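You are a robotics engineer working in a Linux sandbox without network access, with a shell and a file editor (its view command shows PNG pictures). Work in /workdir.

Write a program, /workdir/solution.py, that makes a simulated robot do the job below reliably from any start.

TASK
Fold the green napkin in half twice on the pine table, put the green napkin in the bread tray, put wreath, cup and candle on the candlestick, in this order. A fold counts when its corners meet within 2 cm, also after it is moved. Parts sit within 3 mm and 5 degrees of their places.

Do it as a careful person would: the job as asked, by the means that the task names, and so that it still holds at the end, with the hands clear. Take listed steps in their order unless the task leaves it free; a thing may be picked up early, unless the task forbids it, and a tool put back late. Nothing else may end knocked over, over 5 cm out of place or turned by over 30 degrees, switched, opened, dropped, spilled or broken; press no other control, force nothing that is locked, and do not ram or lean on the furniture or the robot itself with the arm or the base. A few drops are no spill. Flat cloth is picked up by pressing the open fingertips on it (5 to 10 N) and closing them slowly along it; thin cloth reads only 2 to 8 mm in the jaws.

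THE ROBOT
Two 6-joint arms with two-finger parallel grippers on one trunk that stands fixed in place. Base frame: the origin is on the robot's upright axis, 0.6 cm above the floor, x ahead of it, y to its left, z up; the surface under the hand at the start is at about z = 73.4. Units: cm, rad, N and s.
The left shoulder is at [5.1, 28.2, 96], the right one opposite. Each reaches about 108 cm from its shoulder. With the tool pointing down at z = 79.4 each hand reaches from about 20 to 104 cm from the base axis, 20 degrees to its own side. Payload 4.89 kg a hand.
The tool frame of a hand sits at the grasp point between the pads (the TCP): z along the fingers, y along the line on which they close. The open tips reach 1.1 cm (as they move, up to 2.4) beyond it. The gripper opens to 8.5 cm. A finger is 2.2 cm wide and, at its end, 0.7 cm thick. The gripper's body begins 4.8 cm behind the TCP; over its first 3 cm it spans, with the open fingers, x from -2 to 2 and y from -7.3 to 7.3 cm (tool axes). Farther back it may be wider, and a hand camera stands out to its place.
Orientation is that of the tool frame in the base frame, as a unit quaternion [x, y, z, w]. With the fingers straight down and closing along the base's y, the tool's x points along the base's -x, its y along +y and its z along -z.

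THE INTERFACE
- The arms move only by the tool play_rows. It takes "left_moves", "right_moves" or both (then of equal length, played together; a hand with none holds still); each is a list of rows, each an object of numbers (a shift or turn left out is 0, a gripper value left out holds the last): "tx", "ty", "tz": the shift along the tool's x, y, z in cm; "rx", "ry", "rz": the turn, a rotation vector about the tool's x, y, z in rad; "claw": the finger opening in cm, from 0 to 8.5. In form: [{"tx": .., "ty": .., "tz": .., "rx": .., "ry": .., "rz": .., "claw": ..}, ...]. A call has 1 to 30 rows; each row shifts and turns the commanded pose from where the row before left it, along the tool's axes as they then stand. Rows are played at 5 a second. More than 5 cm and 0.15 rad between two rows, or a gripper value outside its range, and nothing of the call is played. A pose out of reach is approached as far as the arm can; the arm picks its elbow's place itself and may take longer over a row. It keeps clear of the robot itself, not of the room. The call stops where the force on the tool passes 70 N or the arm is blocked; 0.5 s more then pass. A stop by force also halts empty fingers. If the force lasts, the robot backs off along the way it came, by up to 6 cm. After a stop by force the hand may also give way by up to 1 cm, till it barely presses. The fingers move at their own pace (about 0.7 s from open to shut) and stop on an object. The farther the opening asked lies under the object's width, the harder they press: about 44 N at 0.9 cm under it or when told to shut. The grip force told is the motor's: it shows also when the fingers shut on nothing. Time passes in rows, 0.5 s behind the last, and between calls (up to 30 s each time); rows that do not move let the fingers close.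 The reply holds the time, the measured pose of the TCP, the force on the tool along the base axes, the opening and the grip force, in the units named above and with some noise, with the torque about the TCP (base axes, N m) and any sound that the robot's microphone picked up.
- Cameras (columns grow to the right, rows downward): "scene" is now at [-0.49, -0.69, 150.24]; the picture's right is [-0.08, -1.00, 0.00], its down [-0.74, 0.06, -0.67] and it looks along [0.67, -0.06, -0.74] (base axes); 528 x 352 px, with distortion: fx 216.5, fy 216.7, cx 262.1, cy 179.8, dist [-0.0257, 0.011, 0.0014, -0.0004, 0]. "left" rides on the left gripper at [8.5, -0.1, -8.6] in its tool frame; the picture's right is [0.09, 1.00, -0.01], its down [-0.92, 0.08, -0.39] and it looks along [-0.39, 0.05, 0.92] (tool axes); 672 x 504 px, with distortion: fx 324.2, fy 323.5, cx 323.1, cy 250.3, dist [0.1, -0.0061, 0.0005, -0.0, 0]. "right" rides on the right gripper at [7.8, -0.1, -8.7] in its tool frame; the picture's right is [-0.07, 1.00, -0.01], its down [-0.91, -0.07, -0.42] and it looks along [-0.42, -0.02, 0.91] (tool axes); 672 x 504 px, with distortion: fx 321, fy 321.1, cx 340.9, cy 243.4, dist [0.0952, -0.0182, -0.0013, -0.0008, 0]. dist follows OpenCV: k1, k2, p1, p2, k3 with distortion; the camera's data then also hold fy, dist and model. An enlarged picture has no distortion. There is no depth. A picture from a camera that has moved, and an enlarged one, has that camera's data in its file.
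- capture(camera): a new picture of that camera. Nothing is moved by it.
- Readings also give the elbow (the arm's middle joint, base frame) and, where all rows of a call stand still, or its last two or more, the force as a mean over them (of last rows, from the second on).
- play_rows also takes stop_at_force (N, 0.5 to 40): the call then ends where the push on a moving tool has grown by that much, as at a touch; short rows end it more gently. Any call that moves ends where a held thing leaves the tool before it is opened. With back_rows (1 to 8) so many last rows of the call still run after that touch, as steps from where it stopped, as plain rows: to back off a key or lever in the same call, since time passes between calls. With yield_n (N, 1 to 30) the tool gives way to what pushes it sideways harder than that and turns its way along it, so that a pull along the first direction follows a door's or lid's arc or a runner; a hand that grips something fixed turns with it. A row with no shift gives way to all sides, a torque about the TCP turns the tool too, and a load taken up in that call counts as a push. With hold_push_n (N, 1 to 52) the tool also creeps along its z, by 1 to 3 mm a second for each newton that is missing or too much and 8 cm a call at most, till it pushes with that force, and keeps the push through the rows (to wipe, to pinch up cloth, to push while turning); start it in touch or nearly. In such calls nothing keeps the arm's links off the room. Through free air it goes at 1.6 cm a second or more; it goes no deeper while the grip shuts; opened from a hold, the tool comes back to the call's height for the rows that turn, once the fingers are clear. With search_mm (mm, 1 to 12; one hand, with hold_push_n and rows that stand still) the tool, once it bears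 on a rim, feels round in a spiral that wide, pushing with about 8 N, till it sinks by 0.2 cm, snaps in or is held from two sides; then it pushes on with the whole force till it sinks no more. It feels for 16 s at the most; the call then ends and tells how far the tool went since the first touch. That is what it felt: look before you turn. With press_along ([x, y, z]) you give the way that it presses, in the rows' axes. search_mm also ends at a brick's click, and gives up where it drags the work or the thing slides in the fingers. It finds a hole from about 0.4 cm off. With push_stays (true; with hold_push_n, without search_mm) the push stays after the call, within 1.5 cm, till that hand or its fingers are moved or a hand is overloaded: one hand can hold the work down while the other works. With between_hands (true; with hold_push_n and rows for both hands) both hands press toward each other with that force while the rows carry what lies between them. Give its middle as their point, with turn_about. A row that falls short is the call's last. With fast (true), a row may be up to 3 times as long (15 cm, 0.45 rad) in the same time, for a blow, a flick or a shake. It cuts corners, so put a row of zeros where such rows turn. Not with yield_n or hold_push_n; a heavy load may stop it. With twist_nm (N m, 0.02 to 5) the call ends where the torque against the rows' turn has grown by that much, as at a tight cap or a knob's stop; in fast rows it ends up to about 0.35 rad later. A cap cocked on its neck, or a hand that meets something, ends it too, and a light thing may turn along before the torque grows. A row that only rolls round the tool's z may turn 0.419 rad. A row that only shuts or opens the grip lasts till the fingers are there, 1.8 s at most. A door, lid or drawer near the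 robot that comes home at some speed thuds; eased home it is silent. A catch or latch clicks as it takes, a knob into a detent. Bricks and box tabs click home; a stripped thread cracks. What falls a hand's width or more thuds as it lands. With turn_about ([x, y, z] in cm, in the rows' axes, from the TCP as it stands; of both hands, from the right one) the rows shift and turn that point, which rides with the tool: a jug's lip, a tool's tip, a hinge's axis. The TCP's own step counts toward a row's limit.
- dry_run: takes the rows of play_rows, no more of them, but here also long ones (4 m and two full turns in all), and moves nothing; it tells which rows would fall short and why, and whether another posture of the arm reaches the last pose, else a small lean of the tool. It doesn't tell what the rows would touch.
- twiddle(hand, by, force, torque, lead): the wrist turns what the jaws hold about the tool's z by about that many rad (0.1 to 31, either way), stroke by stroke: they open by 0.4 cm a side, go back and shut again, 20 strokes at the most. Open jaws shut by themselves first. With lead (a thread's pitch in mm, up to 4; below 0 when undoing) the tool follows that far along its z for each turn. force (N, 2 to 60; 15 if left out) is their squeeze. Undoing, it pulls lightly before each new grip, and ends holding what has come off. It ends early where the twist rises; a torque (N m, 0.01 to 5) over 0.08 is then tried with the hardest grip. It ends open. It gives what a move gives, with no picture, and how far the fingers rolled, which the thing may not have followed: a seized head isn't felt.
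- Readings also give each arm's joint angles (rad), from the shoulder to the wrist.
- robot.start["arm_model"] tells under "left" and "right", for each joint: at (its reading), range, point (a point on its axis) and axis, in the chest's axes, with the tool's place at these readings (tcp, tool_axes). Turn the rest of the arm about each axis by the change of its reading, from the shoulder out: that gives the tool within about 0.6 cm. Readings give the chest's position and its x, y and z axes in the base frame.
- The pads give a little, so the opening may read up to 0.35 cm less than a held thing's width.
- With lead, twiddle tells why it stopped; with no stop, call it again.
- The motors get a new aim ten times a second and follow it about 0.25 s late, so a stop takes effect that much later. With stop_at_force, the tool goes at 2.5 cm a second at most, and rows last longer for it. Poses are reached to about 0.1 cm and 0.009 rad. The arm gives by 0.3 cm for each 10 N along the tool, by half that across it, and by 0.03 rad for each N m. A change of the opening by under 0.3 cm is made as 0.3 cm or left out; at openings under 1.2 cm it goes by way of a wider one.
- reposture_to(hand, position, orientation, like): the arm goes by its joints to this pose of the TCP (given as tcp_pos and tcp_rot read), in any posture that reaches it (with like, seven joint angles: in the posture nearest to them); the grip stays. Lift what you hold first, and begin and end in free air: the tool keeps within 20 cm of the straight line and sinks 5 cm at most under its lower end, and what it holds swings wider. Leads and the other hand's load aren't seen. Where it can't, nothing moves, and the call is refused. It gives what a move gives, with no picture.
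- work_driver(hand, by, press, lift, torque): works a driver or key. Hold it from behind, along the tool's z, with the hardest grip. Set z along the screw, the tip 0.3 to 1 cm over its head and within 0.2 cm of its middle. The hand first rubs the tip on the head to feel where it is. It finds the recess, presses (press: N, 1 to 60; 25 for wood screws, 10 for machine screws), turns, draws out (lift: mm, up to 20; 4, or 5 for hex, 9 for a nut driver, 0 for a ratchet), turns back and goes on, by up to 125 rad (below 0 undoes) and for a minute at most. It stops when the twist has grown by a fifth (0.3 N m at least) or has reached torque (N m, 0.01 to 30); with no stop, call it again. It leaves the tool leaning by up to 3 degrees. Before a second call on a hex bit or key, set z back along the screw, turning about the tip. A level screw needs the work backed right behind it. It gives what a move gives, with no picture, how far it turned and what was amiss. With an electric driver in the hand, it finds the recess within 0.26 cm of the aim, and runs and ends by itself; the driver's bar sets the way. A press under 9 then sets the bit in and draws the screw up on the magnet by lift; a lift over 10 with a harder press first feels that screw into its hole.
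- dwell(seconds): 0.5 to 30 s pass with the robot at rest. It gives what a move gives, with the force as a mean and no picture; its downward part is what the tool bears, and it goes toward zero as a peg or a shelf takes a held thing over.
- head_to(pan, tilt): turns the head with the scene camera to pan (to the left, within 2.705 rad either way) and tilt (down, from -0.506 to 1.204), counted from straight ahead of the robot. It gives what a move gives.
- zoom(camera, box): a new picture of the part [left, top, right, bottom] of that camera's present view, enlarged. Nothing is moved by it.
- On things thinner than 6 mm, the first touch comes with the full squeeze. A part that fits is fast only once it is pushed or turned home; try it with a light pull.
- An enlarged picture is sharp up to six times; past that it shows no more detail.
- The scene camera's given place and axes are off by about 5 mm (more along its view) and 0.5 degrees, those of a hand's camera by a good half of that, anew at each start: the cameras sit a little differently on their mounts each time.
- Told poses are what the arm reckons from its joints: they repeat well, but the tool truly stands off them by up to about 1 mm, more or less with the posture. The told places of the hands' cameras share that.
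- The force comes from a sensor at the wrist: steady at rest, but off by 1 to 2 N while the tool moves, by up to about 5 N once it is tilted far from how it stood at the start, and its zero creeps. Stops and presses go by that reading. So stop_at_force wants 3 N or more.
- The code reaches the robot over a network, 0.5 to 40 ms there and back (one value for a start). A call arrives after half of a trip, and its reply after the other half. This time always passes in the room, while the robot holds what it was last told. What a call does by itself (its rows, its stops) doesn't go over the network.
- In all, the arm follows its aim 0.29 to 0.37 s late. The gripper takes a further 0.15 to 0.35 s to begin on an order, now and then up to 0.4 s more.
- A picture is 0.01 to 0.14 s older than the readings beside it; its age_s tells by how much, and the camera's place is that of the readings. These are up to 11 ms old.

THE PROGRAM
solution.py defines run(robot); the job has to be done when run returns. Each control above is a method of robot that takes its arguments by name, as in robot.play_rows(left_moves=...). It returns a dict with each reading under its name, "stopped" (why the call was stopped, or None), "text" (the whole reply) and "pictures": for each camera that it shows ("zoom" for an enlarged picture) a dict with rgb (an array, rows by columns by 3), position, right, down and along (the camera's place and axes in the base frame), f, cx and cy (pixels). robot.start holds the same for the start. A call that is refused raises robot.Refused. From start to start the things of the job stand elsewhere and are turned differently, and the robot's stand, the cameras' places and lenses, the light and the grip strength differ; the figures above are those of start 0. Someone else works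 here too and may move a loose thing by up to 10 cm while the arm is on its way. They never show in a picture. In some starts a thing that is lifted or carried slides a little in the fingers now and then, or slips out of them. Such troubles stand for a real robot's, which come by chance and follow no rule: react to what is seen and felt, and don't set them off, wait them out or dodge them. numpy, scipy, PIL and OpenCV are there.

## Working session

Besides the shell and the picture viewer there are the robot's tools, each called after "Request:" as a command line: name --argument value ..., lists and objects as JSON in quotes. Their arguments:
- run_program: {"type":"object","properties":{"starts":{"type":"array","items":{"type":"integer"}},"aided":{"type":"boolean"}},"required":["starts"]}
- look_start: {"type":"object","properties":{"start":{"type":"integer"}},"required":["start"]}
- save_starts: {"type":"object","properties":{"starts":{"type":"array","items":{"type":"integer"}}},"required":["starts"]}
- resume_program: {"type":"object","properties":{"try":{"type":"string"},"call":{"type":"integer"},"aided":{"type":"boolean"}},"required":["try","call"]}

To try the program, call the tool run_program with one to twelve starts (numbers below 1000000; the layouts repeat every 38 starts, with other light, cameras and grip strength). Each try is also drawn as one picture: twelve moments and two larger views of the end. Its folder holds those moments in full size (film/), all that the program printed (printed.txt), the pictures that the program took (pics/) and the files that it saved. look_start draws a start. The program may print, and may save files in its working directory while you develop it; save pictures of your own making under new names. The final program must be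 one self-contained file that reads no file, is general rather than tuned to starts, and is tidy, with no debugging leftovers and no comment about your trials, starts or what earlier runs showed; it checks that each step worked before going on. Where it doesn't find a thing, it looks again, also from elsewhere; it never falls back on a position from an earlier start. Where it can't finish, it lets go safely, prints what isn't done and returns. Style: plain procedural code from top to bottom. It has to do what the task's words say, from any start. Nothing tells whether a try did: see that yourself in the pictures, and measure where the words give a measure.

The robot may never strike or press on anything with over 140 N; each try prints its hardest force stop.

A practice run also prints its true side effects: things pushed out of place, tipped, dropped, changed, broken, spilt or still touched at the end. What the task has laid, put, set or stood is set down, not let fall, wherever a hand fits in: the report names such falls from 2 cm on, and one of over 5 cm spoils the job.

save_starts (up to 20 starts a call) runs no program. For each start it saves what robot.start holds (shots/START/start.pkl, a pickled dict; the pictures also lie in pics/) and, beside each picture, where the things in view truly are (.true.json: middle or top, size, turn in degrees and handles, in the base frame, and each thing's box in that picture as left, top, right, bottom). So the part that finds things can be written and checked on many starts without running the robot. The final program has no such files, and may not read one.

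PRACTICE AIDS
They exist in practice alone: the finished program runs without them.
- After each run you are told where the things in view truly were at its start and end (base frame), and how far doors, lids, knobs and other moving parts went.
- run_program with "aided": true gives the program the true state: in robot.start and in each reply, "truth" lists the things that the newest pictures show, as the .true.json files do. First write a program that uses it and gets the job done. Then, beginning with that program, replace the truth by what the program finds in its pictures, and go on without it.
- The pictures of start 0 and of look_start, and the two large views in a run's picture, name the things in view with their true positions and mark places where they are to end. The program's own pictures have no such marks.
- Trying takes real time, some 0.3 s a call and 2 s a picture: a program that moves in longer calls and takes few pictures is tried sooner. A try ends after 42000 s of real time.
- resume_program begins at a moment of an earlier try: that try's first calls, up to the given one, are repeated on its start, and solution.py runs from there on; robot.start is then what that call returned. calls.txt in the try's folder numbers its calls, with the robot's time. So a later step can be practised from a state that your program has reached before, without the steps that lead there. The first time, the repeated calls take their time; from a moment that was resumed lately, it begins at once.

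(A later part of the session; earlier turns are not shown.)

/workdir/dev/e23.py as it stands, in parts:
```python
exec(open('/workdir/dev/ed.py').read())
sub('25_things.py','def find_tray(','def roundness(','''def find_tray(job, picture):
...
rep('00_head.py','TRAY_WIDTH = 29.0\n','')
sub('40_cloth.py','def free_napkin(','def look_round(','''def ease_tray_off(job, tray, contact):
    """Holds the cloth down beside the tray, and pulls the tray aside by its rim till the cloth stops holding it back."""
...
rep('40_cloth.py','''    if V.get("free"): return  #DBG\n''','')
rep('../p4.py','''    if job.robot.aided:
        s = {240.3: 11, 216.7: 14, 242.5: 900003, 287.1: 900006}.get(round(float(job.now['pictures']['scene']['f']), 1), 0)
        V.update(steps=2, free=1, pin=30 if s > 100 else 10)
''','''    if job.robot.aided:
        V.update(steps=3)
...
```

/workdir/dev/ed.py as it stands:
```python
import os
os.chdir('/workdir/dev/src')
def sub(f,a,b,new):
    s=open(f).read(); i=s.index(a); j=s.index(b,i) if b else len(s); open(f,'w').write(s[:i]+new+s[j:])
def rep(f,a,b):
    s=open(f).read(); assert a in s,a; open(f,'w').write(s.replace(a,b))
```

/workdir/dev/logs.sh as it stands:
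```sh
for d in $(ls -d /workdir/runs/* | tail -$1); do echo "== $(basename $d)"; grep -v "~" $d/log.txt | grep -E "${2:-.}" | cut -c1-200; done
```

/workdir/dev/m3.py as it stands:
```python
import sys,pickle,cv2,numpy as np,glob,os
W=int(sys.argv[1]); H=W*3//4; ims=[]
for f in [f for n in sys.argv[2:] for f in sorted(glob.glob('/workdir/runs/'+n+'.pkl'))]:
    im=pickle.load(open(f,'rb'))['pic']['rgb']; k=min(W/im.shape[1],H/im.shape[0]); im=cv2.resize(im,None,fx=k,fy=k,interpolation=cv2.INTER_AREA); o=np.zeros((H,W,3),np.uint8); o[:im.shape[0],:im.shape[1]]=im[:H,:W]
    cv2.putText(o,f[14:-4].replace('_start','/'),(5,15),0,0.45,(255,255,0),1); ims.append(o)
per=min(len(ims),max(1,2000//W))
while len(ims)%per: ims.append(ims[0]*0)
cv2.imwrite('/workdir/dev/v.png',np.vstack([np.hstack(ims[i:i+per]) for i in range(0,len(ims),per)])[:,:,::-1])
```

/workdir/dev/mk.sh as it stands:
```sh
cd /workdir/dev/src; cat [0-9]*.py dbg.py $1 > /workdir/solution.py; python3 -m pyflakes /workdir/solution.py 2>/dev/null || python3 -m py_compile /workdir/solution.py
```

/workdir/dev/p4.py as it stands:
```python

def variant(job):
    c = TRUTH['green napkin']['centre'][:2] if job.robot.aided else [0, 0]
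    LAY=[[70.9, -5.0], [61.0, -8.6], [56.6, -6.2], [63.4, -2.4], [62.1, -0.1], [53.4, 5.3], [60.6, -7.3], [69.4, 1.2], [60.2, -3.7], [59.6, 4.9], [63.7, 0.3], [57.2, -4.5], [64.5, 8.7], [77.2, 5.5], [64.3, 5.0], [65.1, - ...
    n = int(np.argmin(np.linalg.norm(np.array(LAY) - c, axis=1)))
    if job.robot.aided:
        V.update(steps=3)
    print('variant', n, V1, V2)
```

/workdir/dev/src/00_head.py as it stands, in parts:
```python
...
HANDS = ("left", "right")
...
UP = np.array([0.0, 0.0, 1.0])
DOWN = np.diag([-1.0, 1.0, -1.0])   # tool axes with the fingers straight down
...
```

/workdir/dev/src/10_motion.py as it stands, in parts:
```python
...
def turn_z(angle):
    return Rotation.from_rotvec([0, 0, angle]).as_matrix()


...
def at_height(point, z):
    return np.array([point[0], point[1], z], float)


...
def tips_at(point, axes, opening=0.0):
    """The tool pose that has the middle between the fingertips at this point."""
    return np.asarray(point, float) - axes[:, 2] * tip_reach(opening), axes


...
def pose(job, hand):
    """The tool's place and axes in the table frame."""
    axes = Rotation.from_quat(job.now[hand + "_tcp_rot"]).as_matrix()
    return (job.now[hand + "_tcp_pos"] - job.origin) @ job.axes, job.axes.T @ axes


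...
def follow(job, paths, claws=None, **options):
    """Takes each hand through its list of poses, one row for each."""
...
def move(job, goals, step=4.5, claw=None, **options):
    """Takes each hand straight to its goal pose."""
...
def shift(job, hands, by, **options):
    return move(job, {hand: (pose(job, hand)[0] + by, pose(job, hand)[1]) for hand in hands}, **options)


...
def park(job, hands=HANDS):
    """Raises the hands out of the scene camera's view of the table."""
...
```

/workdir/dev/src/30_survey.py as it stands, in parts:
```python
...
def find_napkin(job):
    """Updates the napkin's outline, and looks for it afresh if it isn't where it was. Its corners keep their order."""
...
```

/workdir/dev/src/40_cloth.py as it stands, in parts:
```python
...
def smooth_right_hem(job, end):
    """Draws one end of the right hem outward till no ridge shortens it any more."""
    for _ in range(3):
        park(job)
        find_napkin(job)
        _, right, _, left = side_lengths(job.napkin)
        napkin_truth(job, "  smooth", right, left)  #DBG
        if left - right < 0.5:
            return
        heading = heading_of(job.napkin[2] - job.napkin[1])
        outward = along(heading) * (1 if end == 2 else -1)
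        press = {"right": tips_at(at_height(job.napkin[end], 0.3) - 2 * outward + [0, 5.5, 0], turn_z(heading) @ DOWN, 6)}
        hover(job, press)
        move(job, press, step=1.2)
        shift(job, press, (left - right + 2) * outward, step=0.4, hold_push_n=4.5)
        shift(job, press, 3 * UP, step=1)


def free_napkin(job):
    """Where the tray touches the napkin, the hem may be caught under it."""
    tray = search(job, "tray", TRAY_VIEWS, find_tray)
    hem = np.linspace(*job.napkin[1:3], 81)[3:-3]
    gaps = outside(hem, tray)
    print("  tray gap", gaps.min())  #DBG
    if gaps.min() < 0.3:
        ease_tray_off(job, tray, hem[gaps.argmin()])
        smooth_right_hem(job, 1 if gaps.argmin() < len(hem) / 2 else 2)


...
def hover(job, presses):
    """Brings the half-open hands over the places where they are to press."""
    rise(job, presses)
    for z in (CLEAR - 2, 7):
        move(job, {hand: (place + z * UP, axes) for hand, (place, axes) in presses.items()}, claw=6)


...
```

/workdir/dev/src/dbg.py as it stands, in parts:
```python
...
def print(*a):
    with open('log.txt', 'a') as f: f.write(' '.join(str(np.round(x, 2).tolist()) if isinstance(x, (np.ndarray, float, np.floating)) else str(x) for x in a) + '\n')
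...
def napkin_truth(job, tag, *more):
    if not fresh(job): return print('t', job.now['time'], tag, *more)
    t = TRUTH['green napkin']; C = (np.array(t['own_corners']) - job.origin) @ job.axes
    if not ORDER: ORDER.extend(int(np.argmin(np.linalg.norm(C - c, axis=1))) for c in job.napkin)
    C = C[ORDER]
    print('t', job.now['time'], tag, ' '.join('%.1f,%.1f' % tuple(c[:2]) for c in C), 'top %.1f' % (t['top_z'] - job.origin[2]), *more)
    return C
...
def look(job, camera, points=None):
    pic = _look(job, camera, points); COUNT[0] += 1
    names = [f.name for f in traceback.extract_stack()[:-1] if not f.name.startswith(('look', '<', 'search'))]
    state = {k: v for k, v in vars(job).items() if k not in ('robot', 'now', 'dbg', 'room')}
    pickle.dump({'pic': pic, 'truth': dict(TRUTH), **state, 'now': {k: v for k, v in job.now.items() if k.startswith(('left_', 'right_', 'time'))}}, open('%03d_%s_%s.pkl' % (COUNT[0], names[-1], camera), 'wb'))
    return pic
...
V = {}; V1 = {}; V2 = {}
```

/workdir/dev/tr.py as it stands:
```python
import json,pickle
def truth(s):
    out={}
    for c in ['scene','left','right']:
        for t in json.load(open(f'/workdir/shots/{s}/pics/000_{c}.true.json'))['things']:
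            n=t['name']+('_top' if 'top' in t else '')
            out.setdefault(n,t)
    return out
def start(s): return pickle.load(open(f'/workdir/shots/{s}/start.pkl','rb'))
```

View /workdir/dev/v.png

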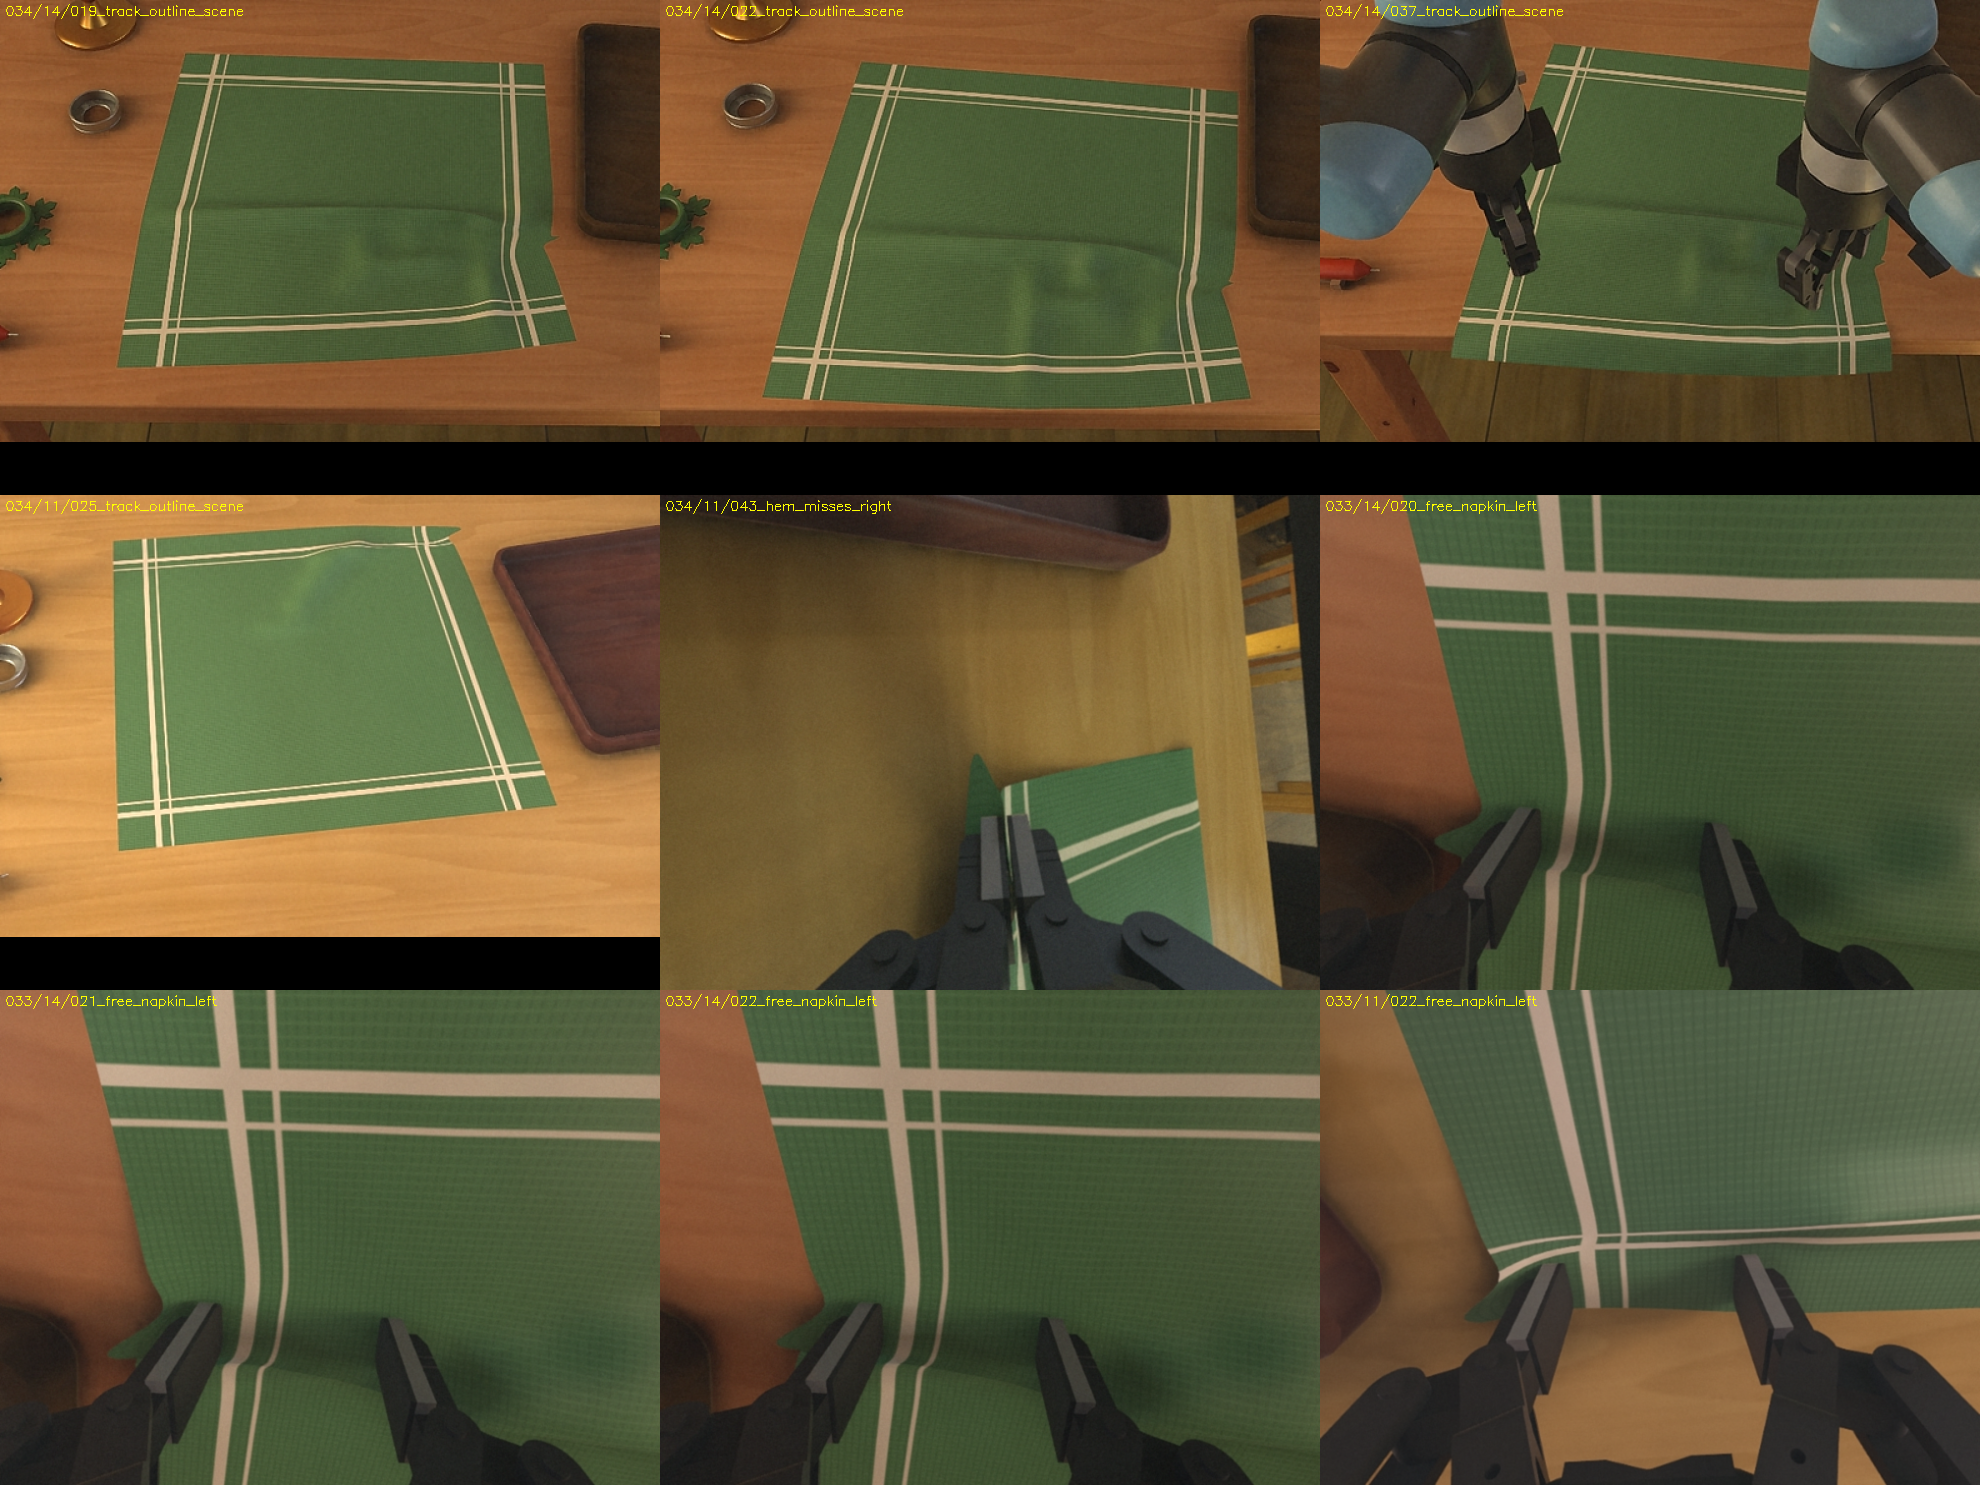

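```bash
cd /workdir/dev; cat > e24.py <<'E'
exec(open('/workdir/dev/ed.py').read())
sub('40_cloth.py','''        press = {"right": tips_at(at_height(job.napkin[end]''','def free_napkin(','''        presses = {hand: tips_at(at_height(job.napkin[end], 0.3) - back * outward + [0, inset, 0], turn_z(heading) @ DOWN, 6)
                   for hand, back, inset in (("left", 24, 6), ("right", 2.3, 4.5))}
        hover(job, presses)
        move(job, presses, step=1.2)
        place, axes = pose(job, "right")
        way = [(place + by * outward, axes) for by in np.maximum(np.arange(-1, left - right + 2, 0.3), 0)]
        follow(job, {"left": [pose(job, "left")] * len(way), "right": way}, hold_push_n=V["pin"])
        napkin_truth(job, "  pull", job.now["left_wrist_force"], job.now["right_wrist_force"]); look(job, "right")  #DBG
        shift(job, HANDS, 3 * UP, step=1)


''')
rep('40_cloth.py','''    free_napkin(job)\n''','''    free_napkin(job)\n    if V.get("free"): park(job); find_napkin(job); napkin_truth(job, "  smooth end"); return  #DBG\n''')
rep('40_cloth.py','''    for _ in range(3):
        park(job)
        find_napkin(job)
        _, right''','''    for _ in range(2):
        park(job)
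        find_napkin(job)
        _, right''')
rep('../p4.py','''        V.update(steps=3)
''','''        s = {240.3: 11, 216.7: 14, 242.5: 900003, 287.1: 900006}.get(round(float(job.now['pictures']['scene']['f']), 1), 0)
        V.update(steps=2, free=1, pin=9 if s > 100 else 4.5)
''')
E
python3 e24.py; sh mk.sh ../p4.py
```

```text
(no output)
```

Request:
run_program --starts '[11,14,900003,900006]' --aided true

```text
start 11: the program ran to its end; ended at 99 s after 81 calls; force stops 0; side effects: none; picture: runs/035_start11/film.png
truly, at the start (base frame, cm): green napkin middle [57.2, -4.5, 73.6], its own corners [[37.5, 15.8, 73.6], [36.9, -24.2, 73.6], [76.7, -24.8, 74.1], [77.5, 15.2, 73.6]], 100% lying open; pine table top [68.6, -53.3, 73.6], turned -177.0 degrees; bread tray top [65.1, -40.2, 74.2], turned -77.0 degrees; brass candlestick middle [70.5, 27.7, 78.4], turned 99.0 degrees; leaf wreath middle [47.0, 27.6, 74.4], turned -167.0 degrees; drip cup middle [60.9, 24.7, 74.4], turned -110.0 degrees; red candle middle [35.4, 27.8, 75.0], turned -164.0 degrees; bread tray middle [65.1, -40.2, 74.9], turned -77.0 degrees; candle rest middle [35.3, 28.1, 74.1], turned -74.0 degrees; door lever middle [99.9, 60.2, 101.7], turned to -0.0 degrees (shut 0.0, open 40.0)
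truly, at the end (base frame, cm): green napkin middle [61.3, -8.2, 73.6], its own corners [[41.9, 11.6, 73.6], [42.8, -28.0, 73.6], [80.2, -24.0, 73.6], [81.9, 10.0, 73.6]], 90% lying open; pine table top [68.6, -53.3, 73.6], turned -177.0 degrees; bread tray top [65.8, -43.0, 74.2], turned -79.0 degrees; brass candlestick middle [70.5, 27.7, 78.4], turned 99.0 degrees; leaf wreath middle [47.0, 27.6, 74.4], turned -167.0 degrees; drip cup middle [60.9, 24.7, 74.4], turned -110.0 degrees; red candle middle [35.4, 27.8, 75.0], turned -164.0 degrees
truly, parts that move: door lever turns from 0 (shut) to 40 (open) degrees: -0 at the start, -0 to -0 on the way, -0 at the end

start 14: the program ran to its end; ended at 98 s after 81 calls; force stops 0; side effects: none; picture: runs/035_start14/film.png
truly, at the start (base frame, cm): green napkin middle [64.3, 5.0, 73.3], its own corners [[43.7, 24.3, 73.3], [45.0, -15.6, 73.3], [84.9, -14.4, 73.3], [83.6, 25.6, 73.3]], 100% lying open; pine table top [74.3, -44.5, 73.3], turned 179.0 degrees; bread tray top [69.8, -31.5, 73.8], turned -99.0 degrees; brass candlestick middle [89.1, 32.9, 77.9], turned -72.0 degrees; leaf wreath middle [59.5, 36.1, 74.0], turned -85.0 degrees; drip cup middle [74.2, 30.2, 74.0], turned -152.0 degrees; red candle middle [47.0, 39.5, 74.6], turned 87.0 degrees; candle rest middle [47.0, 39.8, 73.8], turned -93.0 degrees; bread tray middle [69.8, -31.5, 74.4], turned -99.0 degrees
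truly, at the end (base frame, cm): green napkin middle [60.7, -0.5, 73.3], its own corners [[38.4, 15.5, 73.2], [43.4, -17.1, 73.3], [80.6, -18.9, 73.3], [78.1, 21.0, 73.3]], 89% lying open; pine table top [74.3, -44.5, 73.3], turned 179.0 degrees; bread tray top [69.9, -34.8, 73.8], turned -98.0 degrees; brass candlestick middle [89.1, 32.9, 77.9], turned -72.0 degrees; leaf wreath middle [59.5, 36.1, 74.0], turned -85.0 degrees; drip cup middle [74.2, 30.2, 74.0], turned -152.0 degrees; red candle middle [47.0, 39.5, 74.6], turned 87.0 degrees

start 900003: the program ran to its end; ended at 96 s after 81 calls; force stops 0; side effects: none; picture: runs/035_start900003/film.png
truly, at the start (base frame, cm): green napkin middle [57.2, -4.5, 73.6], its own corners [[37.5, 15.8, 73.6], [36.9, -24.2, 73.6], [76.7, -24.8, 74.1], [77.5, 15.2, 73.6]], 100% lying open; pine table top [68.6, -53.3, 73.6], turned -177.0 degrees; bread tray top [65.1, -40.2, 74.2], turned -77.0 degrees; brass candlestick middle [70.5, 27.7, 78.4], turned 99.0 degrees; leaf wreath middle [47.0, 27.6, 74.4], turned -167.0 degrees; drip cup middle [60.9, 24.7, 74.4], turned -110.0 degrees; red candle middle [35.4, 27.8, 75.0], turned -164.0 degrees; bread tray middle [65.1, -40.2, 74.9], turned -77.0 degrees
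truly, at the end (base frame, cm): green napkin middle [62.6, -9.6, 73.6], its own corners [[42.4, 9.2, 73.6], [46.8, -30.1, 73.6], [79.6, -23.7, 73.6], [82.4, 8.9, 73.6]], 85% lying open; pine table top [68.6, -53.3, 73.6], turned -177.0 degrees; bread tray top [65.9, -43.6, 74.2], turned -79.0 degrees; brass candlestick middle [70.5, 27.7, 78.4], turned 99.0 degrees; leaf wreath middle [47.0, 27.6, 74.4], turned -167.0 degrees; drip cup middle [60.9, 24.7, 74.4], turned -110.0 degrees; red candle middle [35.4, 27.8, 75.0], turned -164.0 degrees

start 900006: the program ran to its end; ended at 91 s after 79 calls; force stops 0; side effects: none; picture: runs/035_start900006/film.png
truly, at the start (base frame, cm): green napkin middle [64.3, 5.0, 73.3], its own corners [[43.7, 24.3, 73.3], [45.0, -15.6, 73.3], [84.9, -14.4, 73.3], [83.6, 25.6, 73.3]], 100% lying open; pine table top [74.3, -44.5, 73.3], turned 179.0 degrees; bread tray top [69.8, -31.5, 73.8], turned -99.0 degrees; brass candlestick middle [89.1, 32.9, 77.9], turned -72.0 degrees; leaf wreath middle [59.5, 36.1, 74.0], turned -85.0 degrees; drip cup middle [74.2, 30.2, 74.0], turned -152.0 degrees; red candle middle [47.0, 39.5, 74.6], turned 87.0 degrees; candle rest middle [47.0, 39.8, 73.8], turned -93.0 degrees; bread tray middle [69.8, -31.5, 74.4], turned -99.0 degrees
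truly, at the end (base frame, cm): green napkin middle [60.5, -0.6, 73.3], its own corners [[38.2, 14.8, 73.1], [44.3, -14.2, 73.3], [79.9, -19.2, 73.3], [77.8, 20.5, 73.3]], 84% lying open; pine table top [74.3, -44.5, 73.3], turned 179.0 degrees; bread tray top [69.9, -34.0, 73.8], turned -97.0 degrees; brass candlestick middle [89.1, 32.9, 77.9], turned -72.0 degrees; leaf wreath middle [59.5, 36.1, 74.0], turned -85.0 degrees; drip cup middle [74.2, 30.2, 74.0], turned -152.0 degrees; red candle middle [47.0, 39.5, 74.6], turned 87.0 degrees
```

```bash
cd /workdir/dev; sh logs.sh 4 'pull|smooth|ENDED|Stopped|at edge|lost' | cut -c1-150;  python3 m3.py 500 '035*/*smooth_right_hem_right' $(for s in 11 14 900003 900006; do ls ../runs/035_start$s/*track_outline_scene.pkl | tail -1 | sed 's/..\/runs\///; s/.pkl//'; done)
```

```text
== 035_start11
  t 40.8 ENDED out of reach ['left hand out of reach, approached as far as the arm can: row 14 (row 14: joint 3 at its end (1 is at the shoulder); sho
t 51.2   pull 8.3,12.4 6.5,-27.5 44.8,-29.4 48.2,10.2 top 1.2 [0.7, -2.9, 10.1] [-0.4, 5.6, 0.1]
t 52.5   pull 8.4,12.4 6.5,-27.5 44.8,-29.6 48.3,10.1 top 1.2 [0.9, -3.4, 9.6] [-2.1, 7.2, 0.0]
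t 54.4   pull 8.4,12.1 6.8,-27.9 44.8,-30.0 48.4,9.9 top 1.2 [1.2, -3.4, 9.9] [-2.1, 7.7, 0.1]
t 55.7   pull 8.5,12.1 6.8,-27.9 44.7,-30.1 48.5,9.8 top 1.2 [-0.7, -1.4, 10.7] [-0.3, 1.4, -0.1]
  t 58.8 ENDED stopped in row 3 (left hand): the held thing left the tool; the commanded pose i [] ['free_napkin', 'ease_tray_off', 'shift', 'move', '
  t 60.0 ENDED out of reach ['left hand out of reach, approached as far as the arm can: row 2 (row 2: joint 3 at its end (1 is at the shoulder); short
t 63.9   smooth 8.5,12.1 6.7,-27.9 44.7,-29.9 48.5,9.8 top 1.1 38.32 40.25
t 74.8   pull 10.9,10.8 8.4,-29.1 47.9,-29.2 50.6,6.1 top 0.8 [1.4, 0.3, 4.5] [-4.8, -0.4, 5.7]
t 80.9   smooth 10.9,9.5 10.6,-30.3 48.2,-29.4 50.9,6.7 top 0.8 38.25 40.24
t 93.3   pull 12.1,8.9 10.9,-30.4 49.5,-27.9 51.8,5.5 top 1.5 [1.1, 1.0, 5.5] [-3.7, -0.4, 4.9]
t 99.2   smooth end 12.1,9.2 10.7,-30.4 48.3,-28.5 51.9,5.3 top 0.5
== 035_start14
t 51.5   pull 3.8,24.4 6.2,-15.6 42.8,-15.8 43.8,24.3 top 1.3 [-0.3, -1.5, 9.2] [0.0, 6.5, -0.1]
t 52.8   pull 3.8,24.2 6.4,-15.7 42.1,-16.5 43.9,23.6 top 1.6 [-1.7, -3.7, 9.2] [-0.1, 8.1, 0.4]
t 54.8   pull 3.9,23.8 6.9,-16.1 41.8,-17.1 43.9,22.9 top 1.7 [-0.6, -5.5, 11.2] [0.1, 9.4, 0.2]
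t 56.1   pull 3.9,23.8 7.0,-16.1 41.8,-17.1 43.9,22.9 top 1.7 [-0.7, -2.6, 9.5] [0.3, 1.8, -0.3]
  t 59.2 ENDED stopped in row 3 (left hand): the held thing left the tool; the commanded pose i [] ['free_napkin', 'ease_tray_off', 'shift', 'move', '
t 63.4   smooth 3.9,23.9 6.5,-16.0 41.7,-17.1 43.9,22.9 top 1.7 36.47 40.28
t 75.4   pull 0.4,19.6 2.1,-15.0 40.3,-18.0 40.4,21.9 top 0.8 [-2.2, 1.2, 4.3] [3.4, 0.0, 4.5]
t 81.2   smooth 0.0,19.0 3.5,-16.2 40.7,-17.9 40.0,22.0 top 1.1 38.38 40.29
t 91.7   pull -1.8,16.3 2.5,-16.0 40.8,-17.7 37.8,22.2 top 0.6 [-1.6, 0.9, 3.9] [3.0, -0.1, 4.5]
t 97.5   smooth end -1.8,16.1 3.6,-16.4 40.9,-17.7 37.8,22.2 top 1.2
== 035_start900003
  t 41.0 ENDED out of reach ['left hand out of reach, approached as far as the arm can: row 14 (row 14: joint 3 at its end (1 is at the shoulder); sho
t 49.9   pull 8.2,12.1 6.6,-27.9 44.6,-29.9 48.3,10.0 top 1.2 [0.4, -1.3, 10.5] [-2.8, 6.1, -0.5]
t 51.2   pull 8.4,11.9 6.7,-28.1 44.6,-30.3 48.4,9.8 top 1.3 [0.3, -2.4, 10.2] [-2.1, 6.5, -0.2]
t 52.5   pull 8.5,11.8 6.8,-28.2 44.6,-30.6 48.4,9.6 top 1.3 [0.4, -3.2, 9.5] [-2.5, 7.5, -0.8]
t 53.9   pull 8.6,11.6 6.9,-28.4 44.5,-30.9 48.6,9.5 top 1.3 [-0.9, -1.7, 10.0] [-0.7, 0.6, -0.5]
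  t 56.9 ENDED stopped in row 3 (left hand): the held thing left the tool; the commanded pose i [] ['free_napkin', 'ease_tray_off', 'shift', 'move', '
  t 57.9 ENDED out of reach ['left hand out of reach, approached as far as the arm can: row 2 (row 2: joint 3 at its end (1 is at the shoulder); short
t 61.8   smooth 8.6,11.6 6.9,-28.4 44.5,-30.7 48.6,9.6 top 1.1 38.86 40.16
t 72.6   pull 11.7,10.4 8.2,-29.4 48.0,-29.2 51.2,4.6 top 1.8 [2.0, 1.1, 8.1] [-6.2, -1.4, 8.9]
t 79.1   smooth 11.6,10.2 8.9,-29.6 46.8,-30.1 51.3,5.0 top 1.0 38.15 40.23
t 89.6   pull 13.0,8.2 11.0,-31.3 45.9,-27.4 52.5,2.0 top 1.8 [2.1, 2.0, 9.3] [-8.6, -0.9, 9.8]
t 95.6   smooth end 12.6,6.6 14.6,-32.9 47.8,-28.4 52.5,3.9 top 1.0
== 035_start900006
t 48.6   pull 3.8,24.8 6.0,-15.2 42.9,-15.2 43.8,24.8 top 1.5 [-2.0, -3.2, 10.4] [0.6, 7.3, 0.1]
t 49.8   pull 4.0,24.4 6.4,-15.3 42.2,-16.1 44.1,23.8 top 1.6 [-1.0, -4.0, 9.5] [0.1, 8.7, -0.2]
t 51.1   pull 4.2,24.2 6.5,-15.6 42.2,-16.6 44.3,23.3 top 1.7 [-0.2, -2.1, 10.2] [-0.6, 1.0, -0.3]
  t 54.0 ENDED stopped in row 4 (left hand): the held thing left the tool; the commanded pose i [] ['free_napkin', 'ease_tray_off', 'shift', 'move', '
t 58.1   smooth 4.2,24.3 6.2,-15.6 42.2,-16.6 44.3,23.3 top 1.7 36.7 40.21
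t 69.5   pull 0.1,19.0 2.4,-14.8 40.0,-18.1 39.9,21.6 top 0.5 [-3.5, 1.0, 8.2] [6.3, -0.4, 7.7]
t 75.0   smooth 0.1,18.6 4.2,-14.6 40.4,-17.9 40.0,22.0 top 1.2 37.95 40.02
t 85.4   pull -2.0,15.9 4.2,-12.7 39.8,-17.9 37.5,21.8 top 1.0 [-1.9, 1.6, 8.5] [6.0, -0.1, 7.9]
t 91.0   smooth end -2.0,15.5 4.6,-13.4 40.3,-17.8 37.5,21.9 top 1.3
```

View /workdir/dev/v.png

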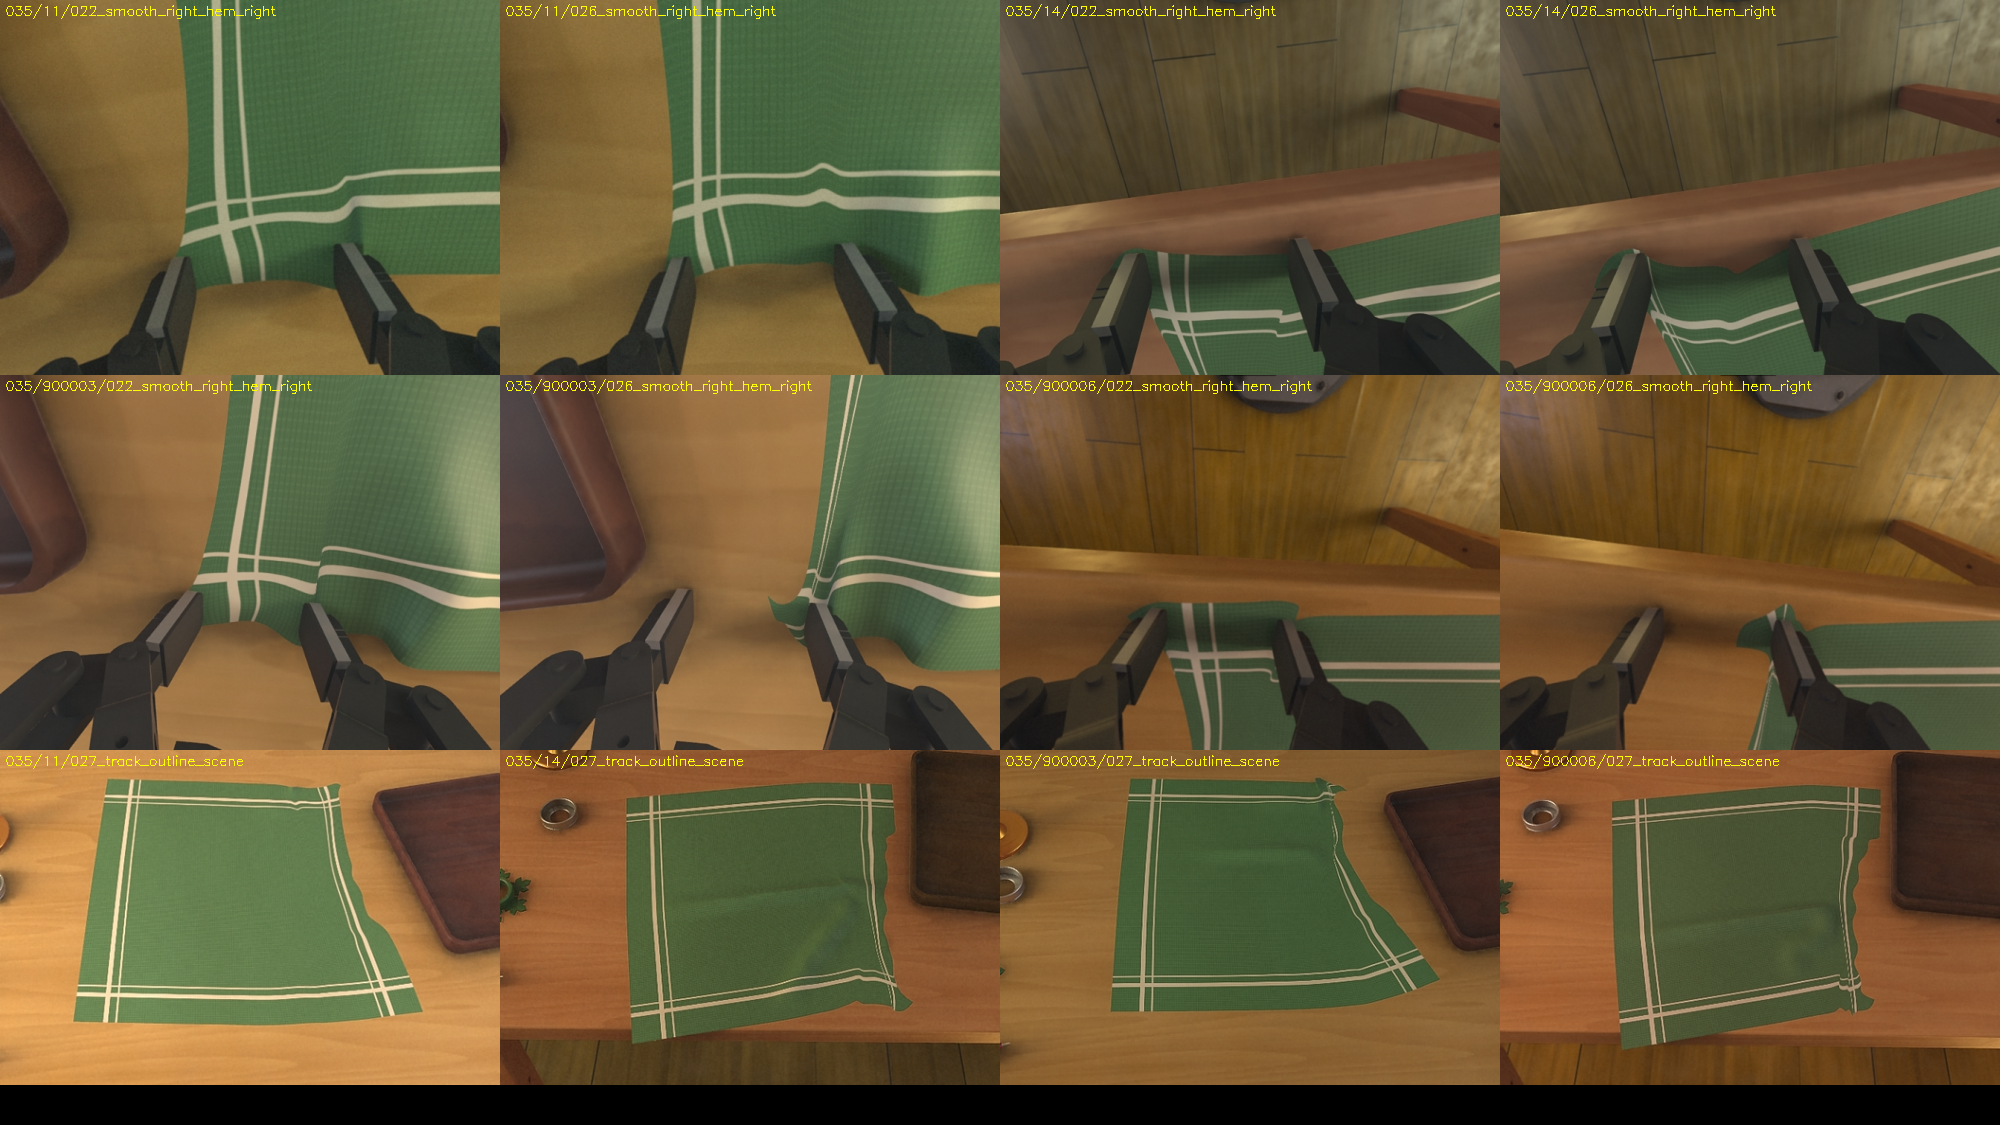

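Request:
save_starts --starts '[49,87,52,90]'

```text
shots/49: start.pkl, pics/000_scene.true.json, pics/000_right.true.json, pics/000_left.true.json
shots/87: start.pkl, pics/000_scene.true.json, pics/000_right.true.json, pics/000_left.true.json
shots/52: start.pkl, pics/000_scene.true.json, pics/000_right.true.json, pics/000_left.true.json
shots/90: start.pkl, pics/000_scene.true.json, pics/000_right.true.json, pics/000_left.true.json
```

```bash
cd /workdir/dev; python3 -c "
import tr
print({round(float(tr.start(s)['pictures']['scene']['f']),1):s for s in (11,14,900003,900006,49,87,52,90)})
for s in (11,14): print(tr.truth(s)['green napkin'])"; python3 m3.py 1000 '035_start14/00[68]*' '035_start11/00[68]*'
```

```text
{240.3: 11, 216.7: 14, 242.5: 900003, 287.1: 900006, 265.5: 49, 284.3: 87, 245.8: 52, 235.6: 90}
{'name': 'green napkin', 'centre': [57.2, -4.5, 73.6], 'corners': [[76.7, -24.8, 74.1], [77.5, 15.2, 73.6], [37.5, 15.8, 73.6], [36.9, -24.2, 73.6]], 'top_z': 74.2, 'own_corners': [[37.5, 15.8, 73.6], [36.9, -24.2, 73.6], [76.7, -24.8, 74.1], [77.5, 15.2, 73.6]], 'lies_open': 1.0, 'box': [197, 117, 311, 206]}
{'name': 'green napkin', 'centre': [64.3, 5.0, 73.3], 'corners': [[45.0, -15.6, 73.3], [84.9, -14.4, 73.3], [83.6, 25.6, 73.3], [43.7, 24.3, 73.3]], 'top_z': 73.8, 'own_corners': [[43.7, 24.3, 73.3], [45.0, -15.6, 73.3], [84.9, -14.4, 73.3], [83.6, 25.6, 73.3]], 'lies_open': 1.0, 'box': [219, 151, 317, 223]}
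```

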